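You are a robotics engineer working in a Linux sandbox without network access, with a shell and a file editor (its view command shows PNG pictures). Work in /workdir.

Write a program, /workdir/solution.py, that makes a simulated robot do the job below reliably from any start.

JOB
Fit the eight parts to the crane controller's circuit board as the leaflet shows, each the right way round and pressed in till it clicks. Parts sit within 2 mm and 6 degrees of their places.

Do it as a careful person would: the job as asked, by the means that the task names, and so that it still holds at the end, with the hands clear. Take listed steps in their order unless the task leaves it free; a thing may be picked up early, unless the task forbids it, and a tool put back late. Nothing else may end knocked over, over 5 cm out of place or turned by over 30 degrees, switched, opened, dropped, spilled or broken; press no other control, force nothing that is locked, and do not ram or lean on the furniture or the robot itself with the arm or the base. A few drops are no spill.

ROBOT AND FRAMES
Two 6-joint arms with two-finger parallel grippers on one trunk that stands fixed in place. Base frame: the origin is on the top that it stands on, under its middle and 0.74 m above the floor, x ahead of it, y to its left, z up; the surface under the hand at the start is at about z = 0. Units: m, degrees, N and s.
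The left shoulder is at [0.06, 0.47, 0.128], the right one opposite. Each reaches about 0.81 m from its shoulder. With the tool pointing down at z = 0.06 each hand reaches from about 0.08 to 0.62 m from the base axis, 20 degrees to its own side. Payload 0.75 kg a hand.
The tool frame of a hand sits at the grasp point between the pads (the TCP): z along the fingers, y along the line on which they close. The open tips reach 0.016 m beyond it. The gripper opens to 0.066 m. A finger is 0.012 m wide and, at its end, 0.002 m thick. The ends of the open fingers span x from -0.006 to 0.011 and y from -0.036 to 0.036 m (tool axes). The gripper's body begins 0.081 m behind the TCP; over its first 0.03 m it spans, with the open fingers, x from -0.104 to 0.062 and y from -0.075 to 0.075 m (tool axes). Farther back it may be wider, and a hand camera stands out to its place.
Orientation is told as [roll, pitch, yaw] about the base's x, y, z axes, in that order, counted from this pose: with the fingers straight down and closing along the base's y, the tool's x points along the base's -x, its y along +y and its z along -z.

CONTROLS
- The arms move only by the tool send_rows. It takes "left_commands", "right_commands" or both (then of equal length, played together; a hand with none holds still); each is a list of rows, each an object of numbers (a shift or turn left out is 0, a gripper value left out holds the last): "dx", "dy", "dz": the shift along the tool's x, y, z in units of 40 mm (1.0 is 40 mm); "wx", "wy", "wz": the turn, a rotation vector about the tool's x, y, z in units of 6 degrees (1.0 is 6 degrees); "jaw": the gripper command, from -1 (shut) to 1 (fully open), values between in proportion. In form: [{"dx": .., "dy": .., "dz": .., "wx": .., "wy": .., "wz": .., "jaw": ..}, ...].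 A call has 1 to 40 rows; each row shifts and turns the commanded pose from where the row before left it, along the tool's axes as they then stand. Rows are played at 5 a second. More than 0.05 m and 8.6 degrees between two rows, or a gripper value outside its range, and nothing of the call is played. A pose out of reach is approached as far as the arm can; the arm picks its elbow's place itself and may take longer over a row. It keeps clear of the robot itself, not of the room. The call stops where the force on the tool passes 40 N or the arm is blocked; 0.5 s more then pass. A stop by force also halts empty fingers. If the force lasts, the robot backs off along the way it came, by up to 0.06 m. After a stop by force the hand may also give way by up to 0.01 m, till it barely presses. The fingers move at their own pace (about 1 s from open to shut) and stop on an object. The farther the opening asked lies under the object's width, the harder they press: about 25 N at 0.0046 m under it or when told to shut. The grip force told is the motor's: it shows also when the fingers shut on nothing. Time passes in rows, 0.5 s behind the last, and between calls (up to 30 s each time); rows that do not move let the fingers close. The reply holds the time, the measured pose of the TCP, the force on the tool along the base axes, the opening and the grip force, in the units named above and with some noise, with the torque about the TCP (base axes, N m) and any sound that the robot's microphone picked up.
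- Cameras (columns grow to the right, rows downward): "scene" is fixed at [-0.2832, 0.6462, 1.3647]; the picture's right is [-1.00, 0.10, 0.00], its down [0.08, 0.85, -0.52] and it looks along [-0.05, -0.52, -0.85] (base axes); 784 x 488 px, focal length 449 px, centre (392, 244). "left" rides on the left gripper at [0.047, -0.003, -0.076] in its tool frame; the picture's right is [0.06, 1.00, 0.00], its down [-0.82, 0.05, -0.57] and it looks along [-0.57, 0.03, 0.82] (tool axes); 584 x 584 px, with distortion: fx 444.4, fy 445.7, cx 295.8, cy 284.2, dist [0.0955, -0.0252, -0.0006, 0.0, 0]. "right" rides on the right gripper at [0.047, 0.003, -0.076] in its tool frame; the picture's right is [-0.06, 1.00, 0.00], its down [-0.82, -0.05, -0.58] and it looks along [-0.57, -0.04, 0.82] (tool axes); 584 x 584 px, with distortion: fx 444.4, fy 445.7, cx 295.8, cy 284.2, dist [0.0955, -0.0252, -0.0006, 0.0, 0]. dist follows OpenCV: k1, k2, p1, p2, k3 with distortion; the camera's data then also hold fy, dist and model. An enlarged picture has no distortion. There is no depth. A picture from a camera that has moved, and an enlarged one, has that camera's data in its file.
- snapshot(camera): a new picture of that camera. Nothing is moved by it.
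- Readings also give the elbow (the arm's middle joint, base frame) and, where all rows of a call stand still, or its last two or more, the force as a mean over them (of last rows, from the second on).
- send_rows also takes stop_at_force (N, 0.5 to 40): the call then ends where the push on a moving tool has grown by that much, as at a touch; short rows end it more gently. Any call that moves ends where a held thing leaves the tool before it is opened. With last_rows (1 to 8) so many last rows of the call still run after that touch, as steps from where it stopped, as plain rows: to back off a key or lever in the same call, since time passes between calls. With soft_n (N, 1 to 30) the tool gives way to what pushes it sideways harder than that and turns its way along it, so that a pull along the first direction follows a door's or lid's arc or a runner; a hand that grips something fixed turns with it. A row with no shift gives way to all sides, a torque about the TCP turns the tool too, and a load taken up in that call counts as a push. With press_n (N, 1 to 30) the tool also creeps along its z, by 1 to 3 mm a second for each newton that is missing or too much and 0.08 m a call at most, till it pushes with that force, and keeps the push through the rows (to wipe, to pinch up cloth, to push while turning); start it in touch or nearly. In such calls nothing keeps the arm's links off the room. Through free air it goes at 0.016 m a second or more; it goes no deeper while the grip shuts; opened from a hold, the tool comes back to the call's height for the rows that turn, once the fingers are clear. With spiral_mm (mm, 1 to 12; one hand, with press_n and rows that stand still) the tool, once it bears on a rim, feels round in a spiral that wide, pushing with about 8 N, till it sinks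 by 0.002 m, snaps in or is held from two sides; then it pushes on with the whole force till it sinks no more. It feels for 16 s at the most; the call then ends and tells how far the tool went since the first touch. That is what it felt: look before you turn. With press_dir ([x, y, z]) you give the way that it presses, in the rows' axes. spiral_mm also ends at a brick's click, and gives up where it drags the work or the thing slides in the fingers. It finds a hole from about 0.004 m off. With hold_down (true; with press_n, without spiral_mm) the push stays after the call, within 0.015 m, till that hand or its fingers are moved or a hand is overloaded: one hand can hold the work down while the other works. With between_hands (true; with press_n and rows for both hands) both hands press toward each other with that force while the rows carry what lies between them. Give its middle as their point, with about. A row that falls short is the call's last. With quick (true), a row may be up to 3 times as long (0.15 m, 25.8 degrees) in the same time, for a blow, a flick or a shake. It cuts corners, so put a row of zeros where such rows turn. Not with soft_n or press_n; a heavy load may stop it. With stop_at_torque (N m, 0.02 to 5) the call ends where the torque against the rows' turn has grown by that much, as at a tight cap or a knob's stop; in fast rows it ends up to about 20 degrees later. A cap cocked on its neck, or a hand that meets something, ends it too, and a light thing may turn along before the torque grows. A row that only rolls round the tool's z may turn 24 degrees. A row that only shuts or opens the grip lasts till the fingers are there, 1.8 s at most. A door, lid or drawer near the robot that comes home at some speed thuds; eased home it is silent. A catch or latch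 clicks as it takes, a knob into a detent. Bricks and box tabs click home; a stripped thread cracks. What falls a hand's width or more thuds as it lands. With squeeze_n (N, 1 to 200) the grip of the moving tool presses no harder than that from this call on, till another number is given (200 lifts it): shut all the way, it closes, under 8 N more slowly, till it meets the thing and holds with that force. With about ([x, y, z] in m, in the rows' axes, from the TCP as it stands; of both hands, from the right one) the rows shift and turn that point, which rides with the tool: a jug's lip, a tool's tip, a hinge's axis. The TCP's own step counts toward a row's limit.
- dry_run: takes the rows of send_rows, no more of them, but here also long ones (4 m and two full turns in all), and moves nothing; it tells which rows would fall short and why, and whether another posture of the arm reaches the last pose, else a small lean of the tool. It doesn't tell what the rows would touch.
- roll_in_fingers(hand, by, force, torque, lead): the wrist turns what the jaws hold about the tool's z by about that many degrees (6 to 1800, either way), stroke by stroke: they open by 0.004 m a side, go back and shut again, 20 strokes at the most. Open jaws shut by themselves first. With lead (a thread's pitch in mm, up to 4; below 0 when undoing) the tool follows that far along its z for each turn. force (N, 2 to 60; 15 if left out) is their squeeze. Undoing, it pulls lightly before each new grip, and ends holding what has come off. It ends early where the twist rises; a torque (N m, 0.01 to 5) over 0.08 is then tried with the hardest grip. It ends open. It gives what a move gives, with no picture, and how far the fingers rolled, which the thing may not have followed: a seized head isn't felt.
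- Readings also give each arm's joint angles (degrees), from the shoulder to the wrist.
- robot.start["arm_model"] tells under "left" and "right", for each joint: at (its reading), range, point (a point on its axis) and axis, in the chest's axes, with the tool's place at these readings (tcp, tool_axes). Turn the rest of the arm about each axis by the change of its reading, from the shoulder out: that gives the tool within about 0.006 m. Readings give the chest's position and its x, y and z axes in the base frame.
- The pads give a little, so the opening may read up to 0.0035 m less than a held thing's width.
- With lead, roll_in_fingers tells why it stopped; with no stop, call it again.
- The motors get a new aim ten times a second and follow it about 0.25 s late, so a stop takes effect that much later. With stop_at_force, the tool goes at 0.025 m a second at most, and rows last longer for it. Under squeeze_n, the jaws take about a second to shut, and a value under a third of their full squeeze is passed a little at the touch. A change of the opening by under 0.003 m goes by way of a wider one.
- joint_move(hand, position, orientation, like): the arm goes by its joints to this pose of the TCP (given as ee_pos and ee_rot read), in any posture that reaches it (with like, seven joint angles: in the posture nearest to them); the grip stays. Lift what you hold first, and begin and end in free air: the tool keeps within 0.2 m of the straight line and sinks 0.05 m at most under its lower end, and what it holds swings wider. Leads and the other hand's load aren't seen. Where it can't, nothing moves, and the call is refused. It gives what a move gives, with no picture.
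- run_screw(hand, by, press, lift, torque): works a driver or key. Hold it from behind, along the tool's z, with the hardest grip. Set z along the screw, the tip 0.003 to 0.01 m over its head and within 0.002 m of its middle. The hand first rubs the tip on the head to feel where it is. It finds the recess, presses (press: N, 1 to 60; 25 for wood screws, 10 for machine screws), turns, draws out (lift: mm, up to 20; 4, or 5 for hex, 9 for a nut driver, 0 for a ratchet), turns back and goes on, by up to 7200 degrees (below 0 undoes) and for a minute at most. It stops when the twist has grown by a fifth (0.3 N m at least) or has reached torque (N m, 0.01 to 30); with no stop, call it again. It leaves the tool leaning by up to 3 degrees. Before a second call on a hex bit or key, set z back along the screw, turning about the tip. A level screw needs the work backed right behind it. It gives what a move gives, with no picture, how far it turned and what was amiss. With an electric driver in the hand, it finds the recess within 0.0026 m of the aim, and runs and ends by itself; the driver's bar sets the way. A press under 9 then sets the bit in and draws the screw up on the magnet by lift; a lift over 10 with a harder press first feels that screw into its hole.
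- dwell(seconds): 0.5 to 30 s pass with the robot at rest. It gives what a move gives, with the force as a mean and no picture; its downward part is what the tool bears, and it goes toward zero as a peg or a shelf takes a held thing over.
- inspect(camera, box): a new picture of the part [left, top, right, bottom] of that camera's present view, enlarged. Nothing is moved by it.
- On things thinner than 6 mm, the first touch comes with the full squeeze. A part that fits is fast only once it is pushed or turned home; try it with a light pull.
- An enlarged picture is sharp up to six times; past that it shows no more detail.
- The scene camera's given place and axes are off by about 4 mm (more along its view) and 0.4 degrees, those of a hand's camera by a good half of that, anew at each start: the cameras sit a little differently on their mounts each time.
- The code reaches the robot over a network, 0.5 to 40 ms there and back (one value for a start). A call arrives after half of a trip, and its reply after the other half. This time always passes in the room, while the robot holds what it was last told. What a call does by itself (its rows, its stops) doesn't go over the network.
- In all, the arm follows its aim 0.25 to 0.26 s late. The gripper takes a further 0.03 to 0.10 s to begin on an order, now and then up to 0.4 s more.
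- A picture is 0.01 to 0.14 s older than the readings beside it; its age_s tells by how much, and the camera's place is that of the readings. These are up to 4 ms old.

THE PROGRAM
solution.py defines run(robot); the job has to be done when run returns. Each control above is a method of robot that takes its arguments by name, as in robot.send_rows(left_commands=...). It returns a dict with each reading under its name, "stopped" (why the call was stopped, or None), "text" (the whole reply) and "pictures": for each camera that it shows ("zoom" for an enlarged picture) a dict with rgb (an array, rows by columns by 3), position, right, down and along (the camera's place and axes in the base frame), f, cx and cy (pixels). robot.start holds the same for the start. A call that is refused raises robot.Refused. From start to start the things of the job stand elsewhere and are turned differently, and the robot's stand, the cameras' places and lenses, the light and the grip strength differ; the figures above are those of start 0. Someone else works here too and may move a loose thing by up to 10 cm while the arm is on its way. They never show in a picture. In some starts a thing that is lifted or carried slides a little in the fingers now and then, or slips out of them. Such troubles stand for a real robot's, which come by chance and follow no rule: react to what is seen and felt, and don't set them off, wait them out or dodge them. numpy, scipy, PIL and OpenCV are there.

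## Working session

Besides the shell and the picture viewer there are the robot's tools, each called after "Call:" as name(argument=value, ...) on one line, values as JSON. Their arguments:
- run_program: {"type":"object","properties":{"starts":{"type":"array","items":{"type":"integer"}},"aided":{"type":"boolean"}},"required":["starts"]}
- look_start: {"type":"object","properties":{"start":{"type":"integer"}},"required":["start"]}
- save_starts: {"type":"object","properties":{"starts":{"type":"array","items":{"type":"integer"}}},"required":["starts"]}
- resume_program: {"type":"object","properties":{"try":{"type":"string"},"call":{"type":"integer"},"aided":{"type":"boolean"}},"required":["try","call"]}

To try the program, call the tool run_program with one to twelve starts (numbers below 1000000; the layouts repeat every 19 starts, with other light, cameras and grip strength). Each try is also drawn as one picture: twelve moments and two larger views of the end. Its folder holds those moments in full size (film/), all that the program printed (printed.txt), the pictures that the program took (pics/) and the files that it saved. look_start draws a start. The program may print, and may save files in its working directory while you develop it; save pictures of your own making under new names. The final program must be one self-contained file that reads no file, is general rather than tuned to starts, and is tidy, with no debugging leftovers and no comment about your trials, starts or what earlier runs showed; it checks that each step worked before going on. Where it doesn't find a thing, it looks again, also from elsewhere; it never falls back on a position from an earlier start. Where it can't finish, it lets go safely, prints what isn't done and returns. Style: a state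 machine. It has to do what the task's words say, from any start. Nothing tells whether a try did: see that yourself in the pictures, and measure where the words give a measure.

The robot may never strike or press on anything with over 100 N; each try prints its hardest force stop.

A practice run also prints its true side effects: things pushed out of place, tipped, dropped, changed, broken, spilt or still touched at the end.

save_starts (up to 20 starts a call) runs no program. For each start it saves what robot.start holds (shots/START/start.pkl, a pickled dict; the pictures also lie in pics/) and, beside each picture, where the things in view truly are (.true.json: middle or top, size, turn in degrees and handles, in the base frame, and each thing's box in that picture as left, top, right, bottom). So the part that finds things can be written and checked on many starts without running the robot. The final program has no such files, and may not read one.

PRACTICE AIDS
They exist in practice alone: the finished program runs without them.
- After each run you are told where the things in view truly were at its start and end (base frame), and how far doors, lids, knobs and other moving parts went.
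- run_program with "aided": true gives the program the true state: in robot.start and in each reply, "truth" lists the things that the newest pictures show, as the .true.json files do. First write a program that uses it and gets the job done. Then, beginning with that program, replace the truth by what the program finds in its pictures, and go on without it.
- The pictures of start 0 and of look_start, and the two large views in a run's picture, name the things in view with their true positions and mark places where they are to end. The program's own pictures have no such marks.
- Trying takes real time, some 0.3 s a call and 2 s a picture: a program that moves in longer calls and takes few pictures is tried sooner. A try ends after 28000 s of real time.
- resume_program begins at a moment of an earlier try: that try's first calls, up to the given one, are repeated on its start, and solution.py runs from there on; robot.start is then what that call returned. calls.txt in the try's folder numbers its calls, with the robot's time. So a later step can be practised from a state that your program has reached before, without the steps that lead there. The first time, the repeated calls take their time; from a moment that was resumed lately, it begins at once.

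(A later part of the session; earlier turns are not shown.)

```bash
cd /workdir; cat src/d_arm.py
```

```text
# ---------------------------------------------------------------- the arms

JOINTS = [0, 1, 3, 4, 5, 6]
OPEN = 66.0
STRAIGHT_ELBOW = 11.0
STIFFNESS = np.array([5.0, 4.9, 4.3, 0.8, 0.9, 0.5])  # N m a degree


class Trouble(Exception):
    """A step did not work out."""


class Arm:
    """One arm with its gripper and camera.

    Joint angles are always as the motors read them. `errors` holds what lies between those and
    the truth: the six joints' zeros, the stand's turn and shift, and the camera's turn. `lag`
    holds by how much each joint's command must lead it: against friction, and for each 100 mm
    of its load's lever. The robot doesn't tell its command, so `command` is reckoned from the
    rows and corrected, together with `lag`, by a Kalman filter with the covariance `doubt`.
    """

    def __init__(self, robot, side):
        self.robot, self.side = robot, side
        model = robot.start["arm_model"][side]
        chest = pose(Rotation.from_matrix(np.array(robot.start["chest axes"]).T).as_matrix(),
                     np.array(robot.start["chest position"]) * 1000)
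        self.datum, self.limits = np.array(model["at"])[JOINTS], np.array(model["range"])[JOINTS]
        self.pivots = carry(chest, np.array(model["point"])[JOINTS] * 1000)
        self.axes = unit(np.array(model["axis"])[JOINTS]) @ chest[:3, :3].T
        self.datum_tool = chest @ pose(Rotation.from_matrix(np.array(model["tool_axes"]).T).as_matrix(),
                                       np.array(model["tcp"]) * 1000)
        self.errors, self.sightings, self.clicks = np.zeros(15), [], 0
        self.lag = np.array([[0.27, 0.48, 0.5, 0.08, 0.12, 0.37], [0, 0.22, 0.15, 0.2, 0.3, 0]])
        self.doubt = np.diag(np.r_[np.zeros(6), np.full(6, 0.1), 0, 0.05, 0.05, 0.1, 0.2, 0] ** 2)
        self.read(robot.start)
        self.forget_command()
        self.asked, self.bias = OPEN, np.zeros(6)
        data = robot.start["pictures"][side]
        axes = Rotation.from_matrix(np.array([data["right"], data["down"], data["along"]]).T)
        self.plain_mount = inv(self.chain(self.q)[0]) @ pose(axes.as_matrix(),
                                                             np.array(data["position"]) * 1000)
        self.lens, self.gains = data, np.ones(3)

    # -- kinematics

    def chain(self, q):
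        """The tool's pose, and the joints' pivots and axes, as the motors see them."""
        turns = spin(self.axes * (q - self.datum)[..., None])
        m, pivots, axes = np.eye(4), [], []
        for k in range(6):
            m = m @ pose(turns[..., k, :, :], self.pivots[k] - turns[..., k, :, :] @ self.pivots[k])
            pivots.append(m[..., :3, :3] @ self.pivots[k] + m[..., :3, 3])
            axes.append(m[..., :3, :3] @ self.axes[k])
        return m @ self.datum_tool, np.stack(pivots, -2), np.stack(axes, -2)

    def unchain(self, tools, q):
        """Joint angles near q for these poses as the motors see them, and whether they get there."""
        q = np.broadcast_to(q, tools.shape[:-2] + (6,)).copy()
        for _ in range(25):
            m, pivots, axes = self.chain(q)
            miss = np.concatenate([spin_of(tools[..., :3, :3] @ np.swapaxes(m[..., :3, :3], -1, -2)) * 4,
                                   tools[..., :3, 3] - m[..., :3, 3]], -1)
            if np.abs(miss).max() < 1e-3:
                break
            slopes = np.concatenate([axes * 4, np.radians(np.cross(axes, m[..., None, :3, 3] - pivots))], -1)
            step = np.linalg.solve(slopes @ np.swapaxes(slopes, -1, -2) + 1e-3 * np.eye(6),
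                                   slopes @ miss[..., None])[..., 0]
            q += step * np.minimum(1, 25 / (np.abs(step).max(-1, keepdims=True) + 1e-9))
        return q, np.abs(miss).max(-1) < 0.05

    def stand(self, errors):
        return nudge(np.eye(4), errors[6:12], self.pivots[1])

    def forward(self, q, errors=None):
        errors = self.errors if errors is None else errors
        return self.stand(errors) @ self.chain(q + errors[:6])[0]

    def solve(self, tools, near=None):
        """Joint angles for these true poses, and how far they keep from their limits."""
        tools = inv(self.stand(self.errors)) @ tools
        if near is None:
            def bearings(m):
                out = heading(m[..., :3, 3] - 200 * m[..., :3, 2] - self.pivots[1])
                return out, heading(m[..., :3, 1]) - out

            (out, roll), (out_now, roll_now) = bearings(tools), bearings(self.datum_tool)
            near = np.broadcast_to([0.0, 15, 75, 0, 90, 0], out.shape + (6,)).copy()
            near[..., 0] = wrap(self.datum[0] + np.sign(self.axes[0, 2]) * (out - out_now))
            near[..., 5] = wrap(self.datum[5] + np.sign(self.axes[5, 2]) * (roll - roll_now))
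        q, reached = self.unchain(tools, near)
        q = wrap(q - self.errors[:6])
        low = np.maximum(self.limits[:, 0], [-180, -180, STRAIGHT_ELBOW + 13, -110, 15, -180])
        high = np.minimum(self.limits[:, 1], [180, 180, 180, 110, 180, 180])
        return q, np.where(reached, np.minimum(q - low, high - q).min(-1), -99)

    def reach(self, tools, near=None):
        """Joint angles for poses that the arm is about to go to."""
        q, margin = self.solve(tools, near)
        if margin.min() < -5:
            raise Trouble(f"the {self.side} arm doesn't reach so far")
        return q

    def base_room(self, q, width):
        """How far the gripper stays outside the zone round the arm's base that the robot guards."""
        points = carry_each(self.chain(q)[0], gripper_points(width))
        out = norm(points[..., :2] - self.pivots[1, :2], axis=-1)
        return np.maximum(out - 115, points[..., 2] - 68).min(-1)

    @property
    def tool(self):
        return self.forward(self.q)

    def mount_with(self, errors):
        return self.plain_mount @ pose(spin(errors[12:]))

    @property
    def mount(self):
        return self.mount_with(self.errors)

    def note_sighting(self, picture, fit):
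        spread = inv(fit.certainty) + np.diag([0.12] * 3 + [0.4] * 3) ** 2
        self.sightings.append((self.q, inv(picture.camera) @ fit.pose, np.linalg.cholesky(inv(spread)).T))

    def sighting_misses(self, errors, board):
        """By how much the board's sightings disagree with these errors, in their own spreads."""
        if not self.sightings:
            return np.zeros(0)
        cameras = self.forward(np.array([q for q, _, _ in self.sightings]), errors) @ self.mount_with(errors)
        return np.concatenate([weight @ step_between(board, camera @ seen)
                               for camera, (_, seen, weight) in zip(cameras, self.sightings)])

    # -- moving

    def read(self, reply):
        name = self.side + "_"
        rot = Rotation.from_euler("xyz", reply[name + "ee_rot"], degrees=True).as_matrix() @ DOWN
        self.q = self.unchain(pose(rot, np.array(reply[name + "ee_pos"]) * 1000),
                              np.array(reply[name + "joint angles"])[JOINTS])[0]
        self.width = reply[name + "gripper_width"] * 1000
        self.force = np.array(reply[name + "ft_force"])
        self.reply = reply
        self.clicks += any(word in str(reply.get("heard")) for word in ("snap", "click"))

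    def levers(self, q):
        tool, pivots, axes = self.chain(q)
        return np.cross(axes, carry(tool, -140 * Z) - pivots)[:, 2] / 100

    def twists(self):
        """The tool's turn and its shift at the base's origin, for one degree of each joint."""
        _, pivots, axes = self.chain(self.q)
        return np.c_[axes, np.radians(np.cross(pivots, axes))].T

    def command_for(self, q, way):
        """The command that brings the joints to q when they come this way (-1, 0 or 1 each)."""
        return q + self.lag[0] * way + self.lag[1] * self.levers(q)

    def learn_lag(self, way):
        """Learns from where the joints have come to rest after running this way through free air."""
        per_twist = inv(self.twists())
        slopes = np.c_[-per_twist, np.diag(way), np.diag(self.levers(self.q))]
        noise = np.diag(np.where(way, 0.22, 0.6) ** 2)
        gain = self.doubt @ slopes.T @ inv(slopes @ self.doubt @ slopes.T + noise)
        change = gain @ (self.command - self.command_for(self.q, way))
        self.command = self.command + per_twist @ change[:6]
        self.lag += change[6:].reshape(2, 6)
        self.doubt -= gain @ slopes @ self.doubt

    def forget_command(self, spread=0.5):
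        """After a touch the robot moves its command by an amount that it does not tell."""
        self.command = self.command_for(self.q, np.zeros(6))
        self.doubt[:6], self.doubt[:, :6] = 0, 0
        self.doubt[:6, :6] = spread ** 2 * self.twists() @ self.twists().T

    def send(self, commands, pace=40.0, rest=0):
        """Plays joint commands as rows of at most `pace` mm."""
        rows, last = [], self.command
        for command in commands:
            if command[2] < STRAIGHT_ELBOW + 2:
                raise Trouble(f"the {self.side} arm doesn't reach so far")
            for count in itertools.count(1):
                tools = self.chain(np.linspace(last, command, count + 1))[0]
                steps = inv(tools[:-1]) @ tools[1:]
                moves, turns = steps[:, :3, 3], spin_of(steps[:, :3, :3])
                if norm(moves, axis=1).max() <= pace and norm(turns, axis=1).max() <= 8.2:
                    break
            rows += [dict(zip(("dx", "dy", "dz", "wx", "wy", "wz"), row))
                     for row in np.c_[moves / 40, turns / 6].tolist()]
            last = command
        rows += [{} for _ in range(rest)]
        rows[0]["jaw"] = float(np.clip(self.asked / 33 - 1, -1, 1))
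        for k in range(0, len(rows), 40):
            self.read(self.robot.send_rows(**{self.side + "_commands": rows[k:k + 40]}))
            DEBUG.sent(self, last, rows[k:k + 40], {})  #DBG
            if self.reply["stopped"]:
                self.forget_command(1.0)
                raise Trouble(f"the {self.side} arm {self.reply['stopped'].split(';')[0]}")
        self.command = np.array(last)
        if any("out of reach" in key for key in self.reply):
            DEBUG.say("short", [v for k, v in self.reply.items() if "reach" in k])  #DBG
            self.forget_command(1.0)

    def follow(self, path, pace=40.0, rest=0):
        """Runs through these joint angles in free air, leading each joint against its friction."""
        commands, last = [], self.q
        for q in path:
            way, far = np.sign(q - last) * (np.abs(q - last) > 0.25), np.abs(q - last) > 1.2
            commands.append(self.command_for(q, way))
            last = q
        self.aim = last  #DBG
        self.send(commands, pace, rest)
        if np.abs(self.q - last).max() > 5:
            self.forget_command(2.0)
            DEBUG.say("short", last, self.q)  #DBG
            raise Trouble(f"the {self.side} arm fell short")
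        if far.sum() > 3:
            self.learn_lag(way * far)
            self.bias = np.zeros(6)

    def slide(self, move, pace=10.0):
        """Shifts the tool along a straight line, as far as the arm reaches."""
        tools = between(self.tool, shift(move) @ self.tool, int(norm(move) / 20) + 1)
        path, margins = self.solve(tools, self.q)
        if margins[0] > -5:
            self.follow(path[np.minimum.accumulate(margins) > -5], pace)

    def push(self, over, force):
        """Presses straight down with about this force (N), keeping the tool plumb over a pose."""
        q = self.reach(shift((self.tool - over)[2, 3] * Z) @ over, self.q)
        tool, pivots, axes = self.chain(q)
        levers = -np.cross(axes, carry(tool, TIP) - pivots)[:, 2] / 1000
        self.send([self.command_for(q, np.sign(levers) * (np.abs(levers) > 0.1)) + force * levers / STIFFNESS])

    def relax(self):
        self.send([self.command_for(self.q, np.zeros(6))])

    def trim(self, goal, joints, tolerance):
        """Swings these joints to their goal, again and again, till each is within `tolerance` mm."""
        tool, pivots, axes = self.chain(self.q)
        reach = np.radians(np.maximum(norm(np.cross(axes, carry(tool, TIP) - pivots), axis=1), 45))
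        way, lead = np.where(goal > self.q, 1.0, -1.0), np.zeros(6)
        for _ in range(6):
            off = joints & (np.abs(goal - self.q) * reach > tolerance)
            if not off.any():
                break
            command = self.command_for(np.where(joints & ~off, self.q, goal), way * off) + lead * off
            wound_up = command - way * off * (2 * self.lag[0] + 1.2)
            self.send([wound_up, wound_up, (wound_up + command) / 2, command])
            lead += 0.8 * off * (goal - self.q)

    def dip(self, goal, back, tolerance, free=True):
        """Comes to a pose from `back` mm beyond it, as exactly as friction allows. Returns the miss.

        The joints that hardly move on the way are set first. What the others miss by is added to
        their aim for the next dip.
        """
        start = shift(back) @ goal
        top = self.reach(start, self.q)
        path = self.reach(between(start, goal, max(2, round(norm(back) / 7.5))), top)
        moving = np.abs(path[-1] - top) > 0.9
        way = np.sign(path[-1] - top) * moving
        top, path = np.where(moving, top, path[-1]), np.where(moving, path, path[-1])
        if np.abs(top - self.q).max() > 1.2:
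            self.send([self.command_for(top, np.sign(top - self.q) * (np.abs(top - self.q) > 0.4))], 15.0)
        self.trim(top, ~moving, tolerance)
        path = np.where(moving, path + self.bias, self.q)
        self.aim = path[-1]  #DBG
        self.send([self.command_for(q, way) for q in path])
        if free:
            self.bias = np.clip(self.bias + 0.8 * moving * (path[-1] - self.bias - self.q), -1.5, 1.5)
        return step_between(goal, self.tool, TIP)

    def grip(self, width):
        self.asked = width
        self.send([], rest=1)

    # -- looking

    def picture(self, data):
        fingers = [carry(self.tool, corners) for corners in finger_solids(self.width)]
        picture = Picture(data, self.tool @ self.mount, self.gains).without(fingers)
        DEBUG.picture(self, data, picture)  #DBG
        return picture

    def snapshot(self):
        return self.picture(self.robot.snapshot(camera=self.side)["pictures"][self.side])

    def close_up(self, point, radius):
        """An enlarged picture of what lies within `radius` of a point."""
        local = carry(inv(self.tool @ self.mount), point)
        size = np.array(self.lens["rgb"].shape[1::-1])
        half = np.clip(radius * self.lens["f"] / max(local[2], 20), 50, size.min() / 2)
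        middle = local[:2] / max(local[2], 20) * self.lens["f"] + [self.lens["cx"], self.lens["cy"]]
        middle = np.clip(middle, half, size - half)
        frame = np.r_[middle - half, middle + half].astype(int).tolist()
        return self.picture(self.robot.inspect(camera=self.side, box=frame)["pictures"]["zoom"])

    def aimed(self, points, bearings, leans, distances, raised=0.22):
        """Tool poses whose camera has a point this far off and this much above its middle.

        The camera looks along the bearing; a lean of 0 leaves the fingers straight down.
        """
        rot = spin(np.multiply.outer(bearings, Z)) @ spin(np.multiply.outer(leans, -Y)) @ DOWN
        sight = np.multiply.outer(distances, self.mount[:3, :3] @ unit(np.array([0, -raised, 1])))
        return pose(rot, points - (rot @ (sight + self.mount[:3, 3])[..., None])[..., 0])


def calibrate(arms, board, board_known):
    """Sets the arms' errors from their sightings of the board. Returns the board's pose."""
    spreads = np.r_[np.full(6, 3.0), np.full(3, 0.4), np.full(3, 3.0), np.full(3, 0.3)]

    def unpack(x):
        return x[3:].reshape(-1, 15), nudge(board, np.r_[0, 0, x[:3], 0])

    def misses(x):
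        errors, moved = unpack(x)
        return np.concatenate([x[:3] * (100 if board_known else 0.001), (errors / spreads).ravel()]
                              + [arm.sighting_misses(e, moved) for arm, e in zip(arms, errors)])

    start = np.concatenate([np.zeros(3)] + [arm.errors for arm in arms])
    errors, moved = unpack(least_squares(misses, start, loss="soft_l1", f_scale=2.5, max_nfev=25).x)
    for arm, e in zip(arms, errors):
        arm.errors = e
    return moved
```

```bash
cd /workdir; cat src/f_room.py src/g_plan.py
```

```text
# ---------------------------------------------------------------- what is in the way

WOOD = box(0, 12, 500, 250, -BOARD_HEIGHT, WOOD_HEIGHT - BOARD_HEIGHT, "wood")[0]
CLEATS = ([box(a * 76, b * 68, 28, 13, -11, -5.5, "wood")[0] for a in (-1, 1) for b in (-1, 1)]
          + [box(a * 105, 0, 13, 28, -11, -5.5, "wood")[0] for a in (-1, 1)])
WALL = box(0, 490, 3000, 200, -BOARD_HEIGHT, 1000, "wall")[0]
# The leaflet's frame lies under the middle of its foot, x the way it leans.
LEAFLET_LEAN = np.array([189.5, 0, 265])
LEAFLET = np.array([corner + y * Y for y in (-210, 210)
                    for corner in (-4 * X, 194 * X, LEAFLET_LEAN - 4 * X, LEAFLET_LEAN + 4 * X)])
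STANDS = [cylinder(0, 0, 112, 0, 450, "robot")[0]] + [
    cylinder(60, y, diameter, 0, height, "robot")[0]
    for y in (-470, 470) for diameter, height in ((210, 22), (130, 180))]


def lattice(low, high, pitch):
    """Points on the faces of a box."""
    axes = [np.linspace(a, b, int((b - a) / pitch) + 2) for a, b in zip(low, high)]
    points = np.array(list(itertools.product(*axes)))
    return points[((points == low) | (points == high)).any(1)]


GRIPPER_BODY = np.vstack([
    lattice((-30, -75, -100), (30, 75, -70), 25), lattice((30, -24, -95), (62, 24, -70), 20),
    lattice((-112, -25, -140), (-30, 25, -97), 28), lattice((-35, -35, -235), (35, 35, -100), 45)])


def shut_gripper():
    """Points on the shut gripper, the way each moves as it opens, and how much room each wants."""
    points, sides = [], []
    for z, side in itertools.product((16, 13, 10, 6, 2, -3, -8, -14, -22, -30, -38, -52), (-1, 1)):
        left, right, inner, outer = (np.interp(-z, -FINGER[:, 0], FINGER[:, k]) for k in range(1, 5))
        points += [(x, side * y, z) for y in (inner, outer) for x in (left, (left + right) / 2, right)]
        sides += [side] * 6
    points = np.vstack([points, GRIPPER_BODY])
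    return (points, np.outer(sides + [0] * len(GRIPPER_BODY), Y / 2),
            np.interp(-points[:, 2], [-16, 30, 70, 200], [1.0, 3.0, 5.0, 12.0]))


SHUT, OPENING, ROOM_WANTED = shut_gripper()


def gripper_points(width):
    return SHUT + np.multiply.outer(width, OPENING)


class Block:
    """A convex obstacle."""

    def __init__(self, corners):
        self.corners, self.planes = corners, planes_of(corners)
        self.low, self.high = corners.min(0), corners.max(0)

    def distance(self, points):
        return (points @ self.planes[:, :3].T + self.planes[:, 3]).max(-1)


class Thing:
    """A loose part, or a patch of colour that may be one. Its pose is None till it is examined."""

    def __init__(self, kind, point, merit=1.0, m=None):
        self.kind, self.point, self.merit, self.pose = kind, point, merit, m
        self.put_by = None

    def settle(self, m):
        self.pose, self.point = m, carry(m, self.kind.centre)

    def block(self):
        if self.pose is not None:
            return Block(carry(self.pose, self.kind.hull))
        return Block(cylinder(*self.point[:2], 1.8 * self.kind.radius, 0, self.point[2] + 16, "")[0])


class Room:
    """All that is known of the table.

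    failures: tool poses at which something went wrong with the part that is being fitted.
    vain: directions in that part which were upward when it was put down and fell the wrong way.
    """

    def __init__(self):
        self.board, self.leaflet, self.cloths = None, None, []
        self.slots, self.things, self.failures, self.vain = leaflet_steps(), [], [], []
        self.refresh()

    def refresh(self):
        """Rebuilds the models after the board, the leaflet, a cloth or a slot has changed."""
        fitted = [(carry(slot.seat, corners), material) for slot in self.slots if slot.filled
                  for corners, material in slot.kind.solids]
        self.board_shape = Shape(BOARD_SOLIDS + fitted, 2.5)
        self.fixed = [Block(corners) for corners in STANDS + self.cloths]
        if self.board is not None:
            self.fixed.append(Block(carry(self.leaflet, LEAFLET) if self.leaflet is not None else
                                    carry(behind(self.board, 165), LEAFLET * [1, 1.5, 1])))
            kit = [WALL, WOOD, box(0, 0, 196, 124, -11, -8, "")[0], box(0, 0, 180, 110, -9, 0, "")[0],
                   box(2, 1, 160, 88, 0, SOCKET_HEIGHT, "")[0], cylinder(38, -26, 7, 0, 18, "")[0]]
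            self.fixed += [Block(carry(self.board, corners)) for corners in kit + CLEATS]
            self.fixed += [Block(carry(self.board @ slot.seat, slot.kind.hull))
                           for slot in self.slots if slot.filled]

    def blocks(self, without=None):
        return self.fixed + [thing.block() for thing in self.things if thing is not without]

    def distance(self, points, blocks, limit=30.0):
        """How far the points are from the table and the blocks, up to a limit."""
        flat = points.reshape(-1, 3)
        out = np.minimum(flat[:, 2], limit)
        low, high = flat.min(0, initial=1e9), flat.max(0, initial=-1e9)
        for block in blocks:
            if (low < block.high + limit).all() and (high > block.low - limit).all():
                near = np.flatnonzero(((flat > block.low - limit) & (flat < block.high + limit)).all(1))
                out[near] = np.minimum(out[near], block.distance(flat[near]))
        return out.reshape(points.shape[:-1])

    def clearance(self, tools, width, blocks, load=None):
        """The room to spare round the gripper, and round a load's corners, at these poses."""
        points, wanted = gripper_points(width), ROOM_WANTED
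        if load is not None:
            points, wanted = np.vstack([points, load]), np.r_[wanted, np.ones(len(load))]
        return (self.distance(carry_each(tools, points), blocks) - wanted).min(-1)

    def shunning(self, tools):
        """How many times something went wrong at about each of these tool poses."""
        count = np.zeros(len(tools))
        for failed in self.failures:
            offs = inv(failed) @ tools
            count += np.hypot(norm(offs[:, :3, 3], axis=1), norm(spin_of(offs[:, :3, :3]), axis=1)) < 30
        return count

    def over_wood(self, points):
        """How far inside the wood's edge the points lie, seen from above."""
        local = carry(inv(self.board), points)
        return np.minimum(250 - np.abs(local[..., 0]), 125 - np.abs(local[..., 1] - 12))

    def over_board(self, points):
        local = carry(inv(self.board), points)
        return np.minimum(90 - np.abs(local[..., 0]), 55 - np.abs(local[..., 1]))

    def ground(self, points):
        return np.where(self.over_board(points) > 0, BOARD_HEIGHT,
                        np.where(self.over_wood(points) > 0, WOOD_HEIGHT, 0.0))

    def hovering(self, kind, m):
        """How far above the ground a part in this pose would be."""
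        points = carry(m, kind.hull)
        under = [self.ground(points + np.r_[move, 0]) for move in ring(4) * 4]
        gaps = (points[:, 2] - np.array([self.ground(points)] + under)).min(1)
        return gaps[np.abs(gaps).argmin()]

    def in_sight(self, eyes, point, blocks):
        """By how much the lines from these eyes to a point pass everything, up to 10 mm."""
        spots = point + unit(eyes - point)[..., None, :] * np.arange(22, 150, 8)[:, None]
        step = 0 if self.board is None else np.maximum(self.ground(spots[..., 2, :]) - self.ground(point), 0)
        return self.distance(spots, blocks, 10.0).min(-1) - 0.4 * step


def behind(board, distance):
    """The pose of a leaflet that stands this far behind the board's middle."""
    return pose(board[:3, :3] @ spin(90 * Z), carry(board, distance * Y) * [1, 1, 0])


def find_leaflet(pictures, board):
    """The leaflet's pose, from its bright foot and sides. None if the pictures don't show it."""
    lean = unit(LEAFLET_LEAN)
    foot = [(y * Y, lean) for y in np.linspace(-200, 200, 41)]
    sides = [(s * 210 * Y + k * lean, -s * Y) for s in (-1, 1) for k in np.linspace(8, 120, 12)]
    edge, inward = (np.array(column) for column in zip(*foot + sides))
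    probes = np.array([edge + 3 * inward, edge - 3 * inward])
    greys = [p.blurred(1.0).mean(2) * p.free * (to_hsv(p.blurred(1.0))[..., 1] < 0.24) for p in pictures]

    def merits(poses):
        spots = carry_each(poses, probes[:, None])
        total = np.zeros(len(poses))
        for picture, grey in zip(pictures, greys):
            inside, outside = (sample(grey, picture.pixel(s).round(), cv2.BORDER_CONSTANT) for s in spots)
            step = np.clip((inside - outside) / (inside + 10), -0.15, 0.15)
            total += (step * (outside > 25) * (inside > 100)).sum(1)
        return total

    best = behind(board, 195)
    for xs, ys, yaws in ((np.arange(-54, 55, 3), np.arange(-120, 121, 20), np.arange(-9, 10, 1.5)),
                         (np.arange(-4, 5, 1), np.arange(-24, 25, 3), np.arange(-1.5, 2, 0.5))):
        grid = np.array(list(itertools.product(xs, ys, [0], yaws)))
        poses = best @ pose(spin(np.outer(grid[:, 3], Z)), grid[:, :3])
        merit = merits(poses)
        best = poses[merit.argmax()]
    return best if merit.max() > 3 else None


def find_cloths(pictures, room):
    """Heaps standing on the parts of the table that look like cloth from wherever they are seen."""
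    pitch = 6.0
    grid = np.dstack(np.meshgrid(np.arange(0, 640, pitch), np.arange(-700, 700, pitch)))
    points = np.dstack([grid, np.full(grid.shape[:2], 12.0)])
    cloth, bare = np.zeros(grid.shape[:2]), np.zeros(grid.shape[:2])
    for picture in pictures:
        uv = picture.pixel(points)
        teal = sample(picture.unlike("cloth"), uv) < 0.5
        teal = cv2.morphologyEx(teal.astype(np.uint8), cv2.MORPH_CLOSE, np.ones((5, 5))) > 0
        cloth, bare = cloth + (teal & picture.shows(uv)), bare + (~teal & picture.shows(uv))
    mask = ((cloth > 0) & (bare == 0) & (room.over_board(points) < -30)).astype(np.uint8)
    count, labels = cv2.connectedComponents(cv2.morphologyEx(mask, cv2.MORPH_OPEN, np.ones((3, 3))))
    heaps = []
    for label in range(1, count):
        foot = grid[labels == label]
        if len(foot) > 60:
            inward = foot.mean(0) - foot
            top = foot + unit(inward) * np.minimum(45, 0.8 * norm(inward, axis=1))[:, None]
            corners = np.vstack([np.c_[xy, np.full(len(xy), z)] for xy, z in ((foot, 0), (foot, 25), (top, 135))])
            heaps.append(corners[ConvexHull(corners).vertices])
    return heaps


def blobs(share, sigma):
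    """How much a map looks like a spot of this size at each place. Lines count for nothing."""
    slopes = np.gradient(cv2.GaussianBlur(share, (0, 0), sigma))
    (a, b), (_, c) = (np.gradient(slope) for slope in slopes)
    return np.maximum(-(a + c) - np.hypot(a - c, 2 * b), 0) * sigma ** 2 * 1.5


def find_things(pictures, room):
    """What may be loose parts: spots of their colours that all views agree on.

    The plug is as green as the board, so on the board it may be anywhere.
    """
    pitch = 2.5
    grid = np.dstack(np.meshgrid(np.arange(-90, 580, pitch), np.arange(-500, 440, pitch), [0.0]))
    grid[..., 2] = room.ground(grid) + 11
    known = [corners for corners, _ in room.board_shape.solids[2:]] + CLEATS
    stands = STANDS + [np.vstack([cylinder(x, y, 238, 0, 22, "")[0] for x in (-60, 60)]) for y in (-470, 470)]
    known = [carry(room.board, corners) for corners in known] + stands
    tints = [kind.colour for kind in KINDS] + ["board", "cloth"]
    shares, views = np.zeros((len(tints),) + grid.shape[:2]), np.zeros(grid.shape[:2])
    for picture in pictures:
        picture, uv = picture.without(known, 1.5), picture.pixel(grid)
        costs = np.array([picture.unlike(tint) for tint in tints])
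        weight = picture.shows(uv) * np.minimum(300 / norm(grid - picture.camera[:3, 3], axis=-1), 1) ** 4
        views += weight
        for share, mask in zip(shares, (costs < 0.5) & (costs == costs.min(0))):
            share += weight * sample(cv2.GaussianBlur(mask.astype(np.float32), (0, 0), 1.5), uv)
    shares /= views + 0.25
    allowed = np.min([Block(corners).distance(grid) for corners in stands], 0) > 2
    allowed &= Block(carry(room.board, WALL)).distance(grid) > 60
    if room.leaflet is not None:
        local = carry(inv(room.leaflet), grid)
        allowed &= (local[..., 0] < 6) | (np.abs(local[..., 1]) > 212)
    merits = np.array([blobs(share * allowed, 0.55 * kind.radius / pitch) for kind, share in zip(KINDS, shares)])
    merits[KINDS.index(PLUG)] *= room.over_board(grid) < -10
    merits[KINDS.index(DISPLAY)] /= 1 + 25 * cv2.GaussianBlur(shares[-1], (0, 0), 15 / pitch)
    DEBUG.maps = shares, merits, grid, views  #DBG
    things = [Thing(PLUG, carry(room.board, np.array([x, y, 12])), 0.02)
              for x in np.linspace(-80, 80, 6) for y in np.linspace(-45, 45, 4)]
    for dark in (False, True):
        among = merits * np.array([(kind is DISPLAY) == dark for kind in KINDS])[:, None, None]
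        while among.max() > 0.008:
            k, row, column = np.unravel_index(among.argmax(), among.shape)
            things.append(Thing(KINDS[k], grid[row, column], among.max()))
            near = norm(grid - grid[row, column], axis=-1) < KINDS[k].radius + 10
            among[:, near] = 0
            merits[:, near] *= 0.1 if things[-1].merit > 0.02 else 0.7
    return things


# ---------------------------------------------------------------- planning

BACK = 32.0


def pinch(axis, side, place, tilt=0.0, bite=0.0):
    """Tool poses in a part's frame with the fingertips `bite` beyond a place."""
    closing = side * np.eye(3)[axis]
    rot = np.c_[np.cross(closing, -Z), closing, -Z] @ spin(np.multiply.outer(tilt, Y))
    return pose(rot, place + rot @ (bite * Z - TIP))


def same_poses(kind, m):
    """All the poses in which the part lies just as it does in m."""
    if kind.twins == 0:
        if np.hypot(m[2, 0], m[2, 1]) > 0.1:
            return m @ pose(spin(heading(m[2, :2]) * Z))[None]
        return m @ pose(spin(np.outer(np.arange(0, 180, 15), Z)))
    return m[None]


def moves_to_stand(up):
    """How many turnings over it takes to stand a part up that has this direction upward."""
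    return np.digitize(angle(up, Z), [20, 128])


class Plan:
    """An arm takes a part by `grasp` (the tool in the part's frame) and brings it to `goal`."""

    def __init__(self, arm, start, grasp, width, opening, merit):
        self.arm, self.start, self.grasp, self.merit = arm, start, grasp, merit
        self.width, self.opening = width, opening
        self.goal, self.resting, self.fits = None, None, False

    def to(self, goal, merit, resting=None):
        plan = Plan(self.arm, self.start, self.grasp, self.width, self.opening, self.merit + merit)
        plan.goal, plan.resting, plan.fits = goal, resting, resting is None
        return plan


class Planner:
    """Chooses how to take a part and where to bring it. `daring` is the room it may lack."""

    def __init__(self, room, arms, thing, slot, daring=0.0):
        self.room, self.arms, self.kind, self.slot = room, arms, slot.kind, slot
        self.blocks, self.daring = room.blocks(thing), daring
        self.seatings = {}

    def ease(self, arm, tools, width):
        """How well an arm gets at these tool poses and away from them; under 0 if it can't."""
        q, margin = arm.solve(np.array([tools, tools @ shift(-BACK * Z), shift(BACK * Z) @ tools]))
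        margin = np.minimum(margin, arm.base_room(q, width) + 5 * self.daring).min(0)
        across = (tools[:, 1, 3] * arm.pivots[0, 1] < 0) & (tools[:, 0, 3] < 120)
        stretched = q[0, :, 2] < 47 - 8 * self.daring
        return np.where((margin > 4) & ~across & ~stretched, np.minimum(margin, 30) / 8, -100)

    def spare(self, tools, width):
        poses = np.array([tools @ shift(-back * Z) for back in (0, 8, 18, BACK)])
        return (self.room.clearance(poses, width, self.blocks) - [[0], [0], [1], [3]]).min(0) + self.daring

    def picks(self, m, grasps, widths):
        """Plans, as yet without a goal, for those of the grasps that can be made."""
        plans = []
        cramped = min(norm((m[:3, 3] - arm.pivots[1])[:2]) for arm in self.arms) < 170
        for start in same_poses(self.kind, m):
            for width in np.unique(widths):
                chosen = grasps[(widths == width) & ((start @ grasps)[:, 2, 2] < -0.45)]
                if len(chosen):
                    wide, narrow = min(width + 15, OPEN), width + 8
                    spares = np.array([self.spare(start @ chosen, wide), self.spare(start @ chosen, narrow)])
                    merits = np.where(spares < 0, -100, np.minimum(spares, 4) - [[9 * cramped], [2.5]])
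                    plans += [Plan(None, start, grasp, width, (wide, narrow)[merit.argmax()], merit.max())
                              for grasp, merit in zip(chosen, merits.T) if merit.max() > -50]
        if not plans:
            return []
        tools = np.array([plan.start @ plan.grasp for plan in plans])
        for plan, count in zip(plans, self.room.shunning(tools)):
            plan.merit -= 6 * count
        openings = np.array([plan.opening for plan in plans])
        return [Plan(arm, plan.start, plan.grasp, plan.width, plan.opening, plan.merit + ease) for arm in self.arms
                for plan, ease in zip(plans, self.ease(arm, tools, openings)) if ease > 0]

    def seating(self, plan):
        """The best of the seats that suit the part for this arm and grasp, and its merit."""
        key = plan.arm.side, plan.grasp.tobytes()
        if key not in self.seatings:
            turns = {0: (0, 90, 180, 270), 1: (0,), 2: (0, 180)}[self.kind.twins]
            seats = self.room.board @ self.slot.seat @ pose(spin(np.outer(turns, Z)))
            tools = seats @ plan.grasp
            view = self.room.over_board(tools[:, :3, 3] + 55 * tools[:, :3, 0])
            spare = self.room.clearance(shift(4 * Z) @ tools, plan.width + 10, self.blocks)
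            ease = self.ease(plan.arm, tools, OPEN)
            stretch = np.clip(norm(tools[:, :3, 3] - plan.arm.pivots[1], axis=1) - 490, 0, 100)
            merits = (2 * ease + np.clip(view, -20, 20) / 4 + (100 - stretch) / 40
                      - 100 * ((spare < -self.daring) | (ease < 2.2)))
            self.seatings[key] = seats[merits.argmax()], merits.max()
        return self.seatings[key]

    def fitting(self, m):
        """The best plan that takes the part straight to its slot, or None."""
        grasps = [(pinch(axis, side, height * Z), width)
                  for axis, width, height in self.kind.grips for side in (-1, 1)]
        plans = [plan.to(*self.seating(plan)) for plan in self.picks(m, *map(np.array, zip(*grasps)))]
        return max((plan for plan in plans if plan.merit > 0), key=lambda plan: plan.merit, default=None)

    def spots(self, near):
        """Open, level places to put the part down, the handiest for an arm that can fit it first."""
        room, radius = self.room, self.kind.radius
        grid = np.array(list(itertools.product(np.arange(-330, 331, 22.0), np.arange(-206, 131, 11.0), [0])))
        spots = carry(room.board, grid)
        spots[:, 2] = room.ground(spots)
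        level = np.abs(room.over_wood(spots)) - radius
        others = [block for block in self.blocks if block.high[2] > WOOD_HEIGHT + 1]
        free = np.min([block.distance(spots + 4 * Z) for block in others], 0) - radius
        shoulders = np.array([arm.pivots[1] for arm in self.arms])
        spans = norm(shoulders - (room.board @ self.slot.seat)[:3, 3], axis=1)
        stretch = norm(spots[:, None] - shoulders[spans <= max(spans.min(), 565)], axis=-1).min(1)
        cost = (norm((spots - room.board[:3, 3])[:, :2], axis=1) + 0.3 * norm(spots - near, axis=1)
                - 2.0 * np.minimum(free, 55) + 25 * (spots[:, 2] == 0) + 4 * np.maximum(stretch - 550, 0)
                + 8 * np.maximum(12 - level, 0) + 4 * np.maximum(25 - free, 0))
        chosen = []
        for k in np.argsort(cost):
            if level[k] > 0 and free[k] > 6 and spots[k, 0] > 110 and all(norm(spots[k] - s) > 40 for s in chosen):
                chosen.append(spots[k])
        return np.array(chosen).reshape(-1, 3)

    def turnings(self, plans):
        """For each plan the best tilt at which to put the part down: merit, tilt, plan, rest."""
        kind, tilts = self.kind, np.arange(-66, 67, 6.0)
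        tools, wobbles = pose(spin(np.outer(tilts, Y)) @ DOWN), spin(np.outer([0, -6, 6], Y))
        out, known = [], {}
        for plan in plans:
            key = plan.grasp.tobytes()
            if key not in known:
                parts = tools @ inv(plan.grasp)
                lowest = (kind.hull @ parts[:, 2, :3].T).min(0) + parts[:, 2, 3]
                spare = self.room.clearance(shift(np.outer(-lowest, Z)) @ tools, plan.width, []) + self.daring
                known[key] = (-1e9, 0, None)
                for k in np.flatnonzero(spare > 0):
                    rot = parts[k, :3, :3]
                    rests = [kind.come_to_rest(off @ rot) for off in wobbles]
                    left = max(moves_to_stand(rest[2]) for rest in rests)
                    shaky = max(angle(rests[0][2], rest[2]) for rest in rests) > 16
                    roll = angle(rot[2], rests[0][2])
                    merit = (min(spare[k], 4) - 30 * left - 12 * shaky - roll / 4 - abs(tilts[k]) / 15
                             - 10 * sum(angle(rot[2], up) < 8 for up in self.room.vain))
                    if roll < 40 + 15 * self.daring:
                        known[key] = max(known[key], (merit, tilts[k], rests[0]), key=lambda t: t[0])
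            merit, tilt, rest = known[key]
            if rest is not None:
                slant = angle((plan.start @ plan.grasp)[:3, 2], -Z)
                out.append((plan.merit + merit - slant / 15, tilt, plan, rest))
        return sorted(out, key=lambda t: -t[0])

    def set_downs(self, plan, tilt, rest, spots):
        """Plans that put the part down on these spots with the tool at this tilt, the best first."""
        kind, yaws = self.kind, spin(np.outer(np.arange(0, 360, 30), Z))
        rots = np.tile(yaws @ spin(tilt * Y) @ DOWN @ plan.grasp[:3, :3].T, (len(spots), 1, 1))
        where, rests = np.repeat(spots, len(yaws), 0), np.tile(yaws @ rest, (len(spots), 1, 1))

        def standing(r):
            return pose(r, where - (r @ kind.weight) * [1, 1, 0] - np.outer((kind.hull @ r[:, 2].T).min(0), Z))

        goals = standing(rots)
        spare = self.spare(goals @ plan.grasp, min(plan.width + 12, OPEN))
        merits = (np.where(spare > 0, np.minimum(spare, 5), -100) + self.ease(plan.arm, goals @ plan.grasp, OPEN)
                  - 0.25 * (np.arange(len(goals)) // len(yaws)) - 10 * self.room.shunning(goals @ plan.grasp))
        return [plan.to(goals[k], merits[k], standing(rests)[k]) for k in np.argsort(-merits) if merits[k] > -50]

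    def laying(self, plan):
        """The best plan that puts down a part that is already in the hand, or None."""
        spots = self.spots(plan.start[:3, 3])[:16]
        for _, tilt, _, rest in self.turnings([plan]):
            return next(iter(self.set_downs(plan, tilt, rest, spots)), None)
        return None

    def moving(self, m, look_ahead=True, better_only=False):
        """The best plan that puts the part down more nearly upright, or handier. Or None."""
        tilts = np.arange(-180, 180, 7.5)
        grasps = [(grasp, width) for axis, width, across, height in self.kind.holds for side in (-1, 1)
                  for grasp in pinch(axis, side, across * np.eye(3)[1 - axis] + height * Z, tilts, 3.0)]
        grasps += [(grasp, width) for axis, width, height in self.kind.grips for side in (-1, 1)
                   for grasp in pinch(axis, side, height * Z, np.arange(-30, 31, 10.0))]
        options = self.turnings(self.picks(m, *map(np.array, zip(*grasps))))
        spots, now = self.spots(m[:3, 3]), moves_to_stand(m[2, :3])
        for left in range(now + (not better_only)):
            tried, dead_ends = set(), []
            for _, tilt, plan, rest in options:
                way = plan.arm.side, plan.width, np.sign(tilt), np.sign((plan.start @ plan.grasp)[2, 0])
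                if (moves_to_stand(rest[2]) != left or way in tried or len(tried) > 5
                        or left > 0 and any(angle(rest[2], up) < 5 for up in dead_ends)):
                    continue
                tried.add(way)
                reachable = spots[norm((spots - plan.arm.pivots[1])[:, :2], axis=1) < 640][:12]
                downs = self.set_downs(plan, tilt, rest, reachable) if len(reachable) else []
                if downs and not look_ahead:
                    return downs[0]
                for down in downs[:60 if left == 0 else 6]:
                    if self.fitting(down.resting) if left == 0 else self.moving(down.resting, False, True):
                        return down
                dead_ends += [rest[2]] if downs else []
        return None


def choose_plan(room, arms, thing, slot, moves):
    """Each earlier move of the part lowers the demands, so that what it was moved for gets done."""
    for daring in (min(0.4 * moves, 1.2), 1.6, 4.0, 8.0):
        planner = Planner(room, arms, thing, slot, daring)
        plan = planner.fitting(thing.pose) or planner.moving(thing.pose)
        if plan:
            return plan
    return None


def route(room, arm, goal, blocks, load=None):
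    """Joint angles to go through so as to get to `goal` clear of everything."""
    open_air = np.array([220, np.copysign(170, arm.pivots[0, 1]), 0])

    def raised(q, height, share=0.0):
        tool = arm.forward(q)
        aside = share * (open_air - tool[:3, 3]) * [1, 1, 0]
        inward = unit((arm.pivots[1] - tool[:3, 3]) * [1, 1, 0])
        for pull in (0, 0.5, 1.2):
            up, margin = arm.solve(shift(aside + height * (Z + pull * inward)) @ tool, q)
            if margin > 0:
                return up
        return q

    def ways():
        yield [goal]
        for height in (35, 80, 140):
            yield [raised(arm.q, height), raised(goal, height), goal]
        for height, share in ((80, 0.3), (110, 0.6), (140, 1.0)):
            middle = [raised(arm.q, height, share), raised(goal, height, share)]
            yield middle + [goal]
            yield [raised(arm.q, 45)] + middle + [raised(goal, 45), goal]

    def spare(path):
        legs = [np.linspace(a, b, int(np.abs(b - a).max() / 2.5) + 2) for a, b in zip([arm.q] + path, path)]
        tools = arm.forward(np.vstack(legs))
        width = max(arm.width, arm.asked)
        free = np.minimum(room.clearance(tools, width, blocks, load), arm.base_room(np.vstack(legs), width))
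        wanted = [min(free[k], 0) + 0.3 * norm(tools[:, :3, 3] - tools[k, :3, 3], axis=1) for k in (0, -1)]
        return (free - np.minimum(np.minimum(*wanted), 16)).min()

    tried = []
    for path in ways():
        tried.append((spare(path), path))
        if tried[-1][0] > -0.5:
            break
    DEBUG.routed(tried)  #DBG
    return max(tried, key=lambda way: way[0])[1]


def viewpoint(room, arm, point, bearing, leans, distances, keep_from=()):
    """Joint angles for a look at a point, along a bearing if one is wanted. None if there are none."""
    options = np.array(list(itertools.product(np.arange(0, 360, 20.0) + (bearing or 0), leans, distances)))
    tools, blocks = arm.aimed(point, *options.T, raised=0.1), room.blocks()
    q, margin = arm.solve(tools)
    merit = (np.minimum(margin, 20) / 4 - np.abs(q - arm.q).max(1) / 40
             - np.abs(options[:, 1] - leans[0]) / 5 - np.abs(options[:, 2] - distances[0]) / 20
             + room.in_sight((tools @ arm.mount)[:, :3, 3], point, blocks) - 20 * room.shunning(tools))
    if bearing is not None:
        merit -= np.abs(wrap(options[:, 0] - bearing)) / 6
    for other in keep_from:
        merit -= np.maximum(80 - np.abs(wrap(options[:, 0] - other)), 0) / 4
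    across = (tools[:, 1, 3] * arm.pivots[0, 1] < 0) & (tools[:, 0, 3] < 120)
    allowed = (margin > 5) & (arm.base_room(q, OPEN) > 22) & ~across & (room.clearance(tools, OPEN, blocks) > 10)
    return q[np.where(allowed, merit, -1e9).argmax()] if allowed.any() else None
```

```bash
cd /workdir; grep -h "Setback" runs/*/printed.txt | sed 's/[0-9.]\+/N/g' | sort | uniq -c | sort -rn | head -40; cat dev/x_drop2.py; cat dev/x_drop.py; cat dev/x_run.py
```

```text
     74 Setback: the board is not to be seen
     27 Setback: injected
     18 Setback: the right arm fell short
     10 Setback: there is no way to take the relay
      9 Setback: the left arm was stopped: stopped in row N (left hand): the force on the tool passed its limit at N N (the readings are from after the stop); the commanded pose is now the measured one
      3 Setback: the display module is not gripped as meant
      2 Setback: the motor driver is not where it was
      2 Setback: the left arm was stopped: stopped in row N (left hand): the held thing left the tool; the commanded pose is now the measured one
      2 Setback: the fingers don't get round the processor module
      1 Setback: the terminal plug is not where it was
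      1 Setback: the speed knob is not where it was
      1 Setback: the processor module doesn't go in as it is held
      1 Setback: the motor driver is not to be seen in its slot
      1 Setback: the left arm stopped in row N (left hand): the held thing left the tool
      1 Setback: the display module doesn't go in as it is held
      1 Setback: the cartridge fuse is not where it was

import random
_dropped, _line_up = set(), Job.line_up
CHANCE = 0.45
_rng = [None]
def line_up(self):
    plan, arm = self.plan, self.plan.arm
    if _rng[0] is None: _rng[0] = random.Random(int(abs(self.room.board[0, 3] * 1000)))
    rng = _rng[0]
    k = self.room.slots.index(self.slot)
    if k == 3 and 'board' not in _dropped and self.room.board[0, 3] > 270:
        _dropped.add('board'); self.room.board = shift([9, -11, 0]) @ self.room.board; self.room.refresh(); plan.goal = shift([9, -11, 0]) @ plan.goal
        DEBUG.say('INJECTED board shift')
    if k not in _dropped and not DEBUG.resume_from:
        _dropped.add(k)
        if rng.random() < CHANCE:
            hover = shift((self.slot.mouth + 40) * Z) @ plan.goal @ inv(self.held)
            away = (arm.tool[:3, 3] - hover[:3, 3]) * [1, 1, 0]
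            hover = shift(unit(away) * rng.uniform(0, 70)) @ hover
            self.travel(arm, arm.reach(hover), 25.0)
            arm.grip(plan.width + 8); arm.send([], rest=2); arm.grip(0)
            DEBUG.say('INJECTED', self.slot.kind.name, arm.reply.get('heard'), arm.width)
            DEBUG.checkpoint(self)
            raise Trouble('injected')
    return _line_up(self)
Job.line_up = line_up


_run = run
def run(robot):
    try:
        _run(DEBUG.begin(robot))
    finally:
        DEBUG.save()

import random
_dropped, _line_up = set(), Job.line_up
CHANCE = 0.5
_rng = [None]
def line_up(self):
    plan, arm = self.plan, self.plan.arm
    if _rng[0] is None: _rng[0] = random.Random(int(abs(self.room.board[0, 3] * 1000)))
    rng = _rng[0]
    k = self.room.slots.index(self.slot)
    if k not in _dropped and not DEBUG.resume_from:
        _dropped.add(k)
        if rng.random() < CHANCE:
            hover = shift((self.slot.mouth + 40) * Z) @ plan.goal @ inv(self.held)
            away = (arm.tool[:3, 3] - hover[:3, 3]) * [1, 1, 0]
            hover = shift(unit(away) * rng.uniform(0, 70)) @ hover
            self.travel(arm, arm.reach(hover), 25.0)
            arm.grip(plan.width + 8); arm.send([], rest=2); arm.grip(0)
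            DEBUG.say('INJECTED', self.slot.kind.name, arm.reply.get('heard'), arm.width)
            DEBUG.checkpoint(self)
            raise Trouble('injected')
    return _line_up(self)
Job.line_up = line_up


_run = run
def run(robot):
    try:
        _run(DEBUG.begin(robot))
    finally:
        DEBUG.save()


_run = run
def run(robot):
    try:
        _run(DEBUG.begin(robot))
    finally:
        DEBUG.save()
```

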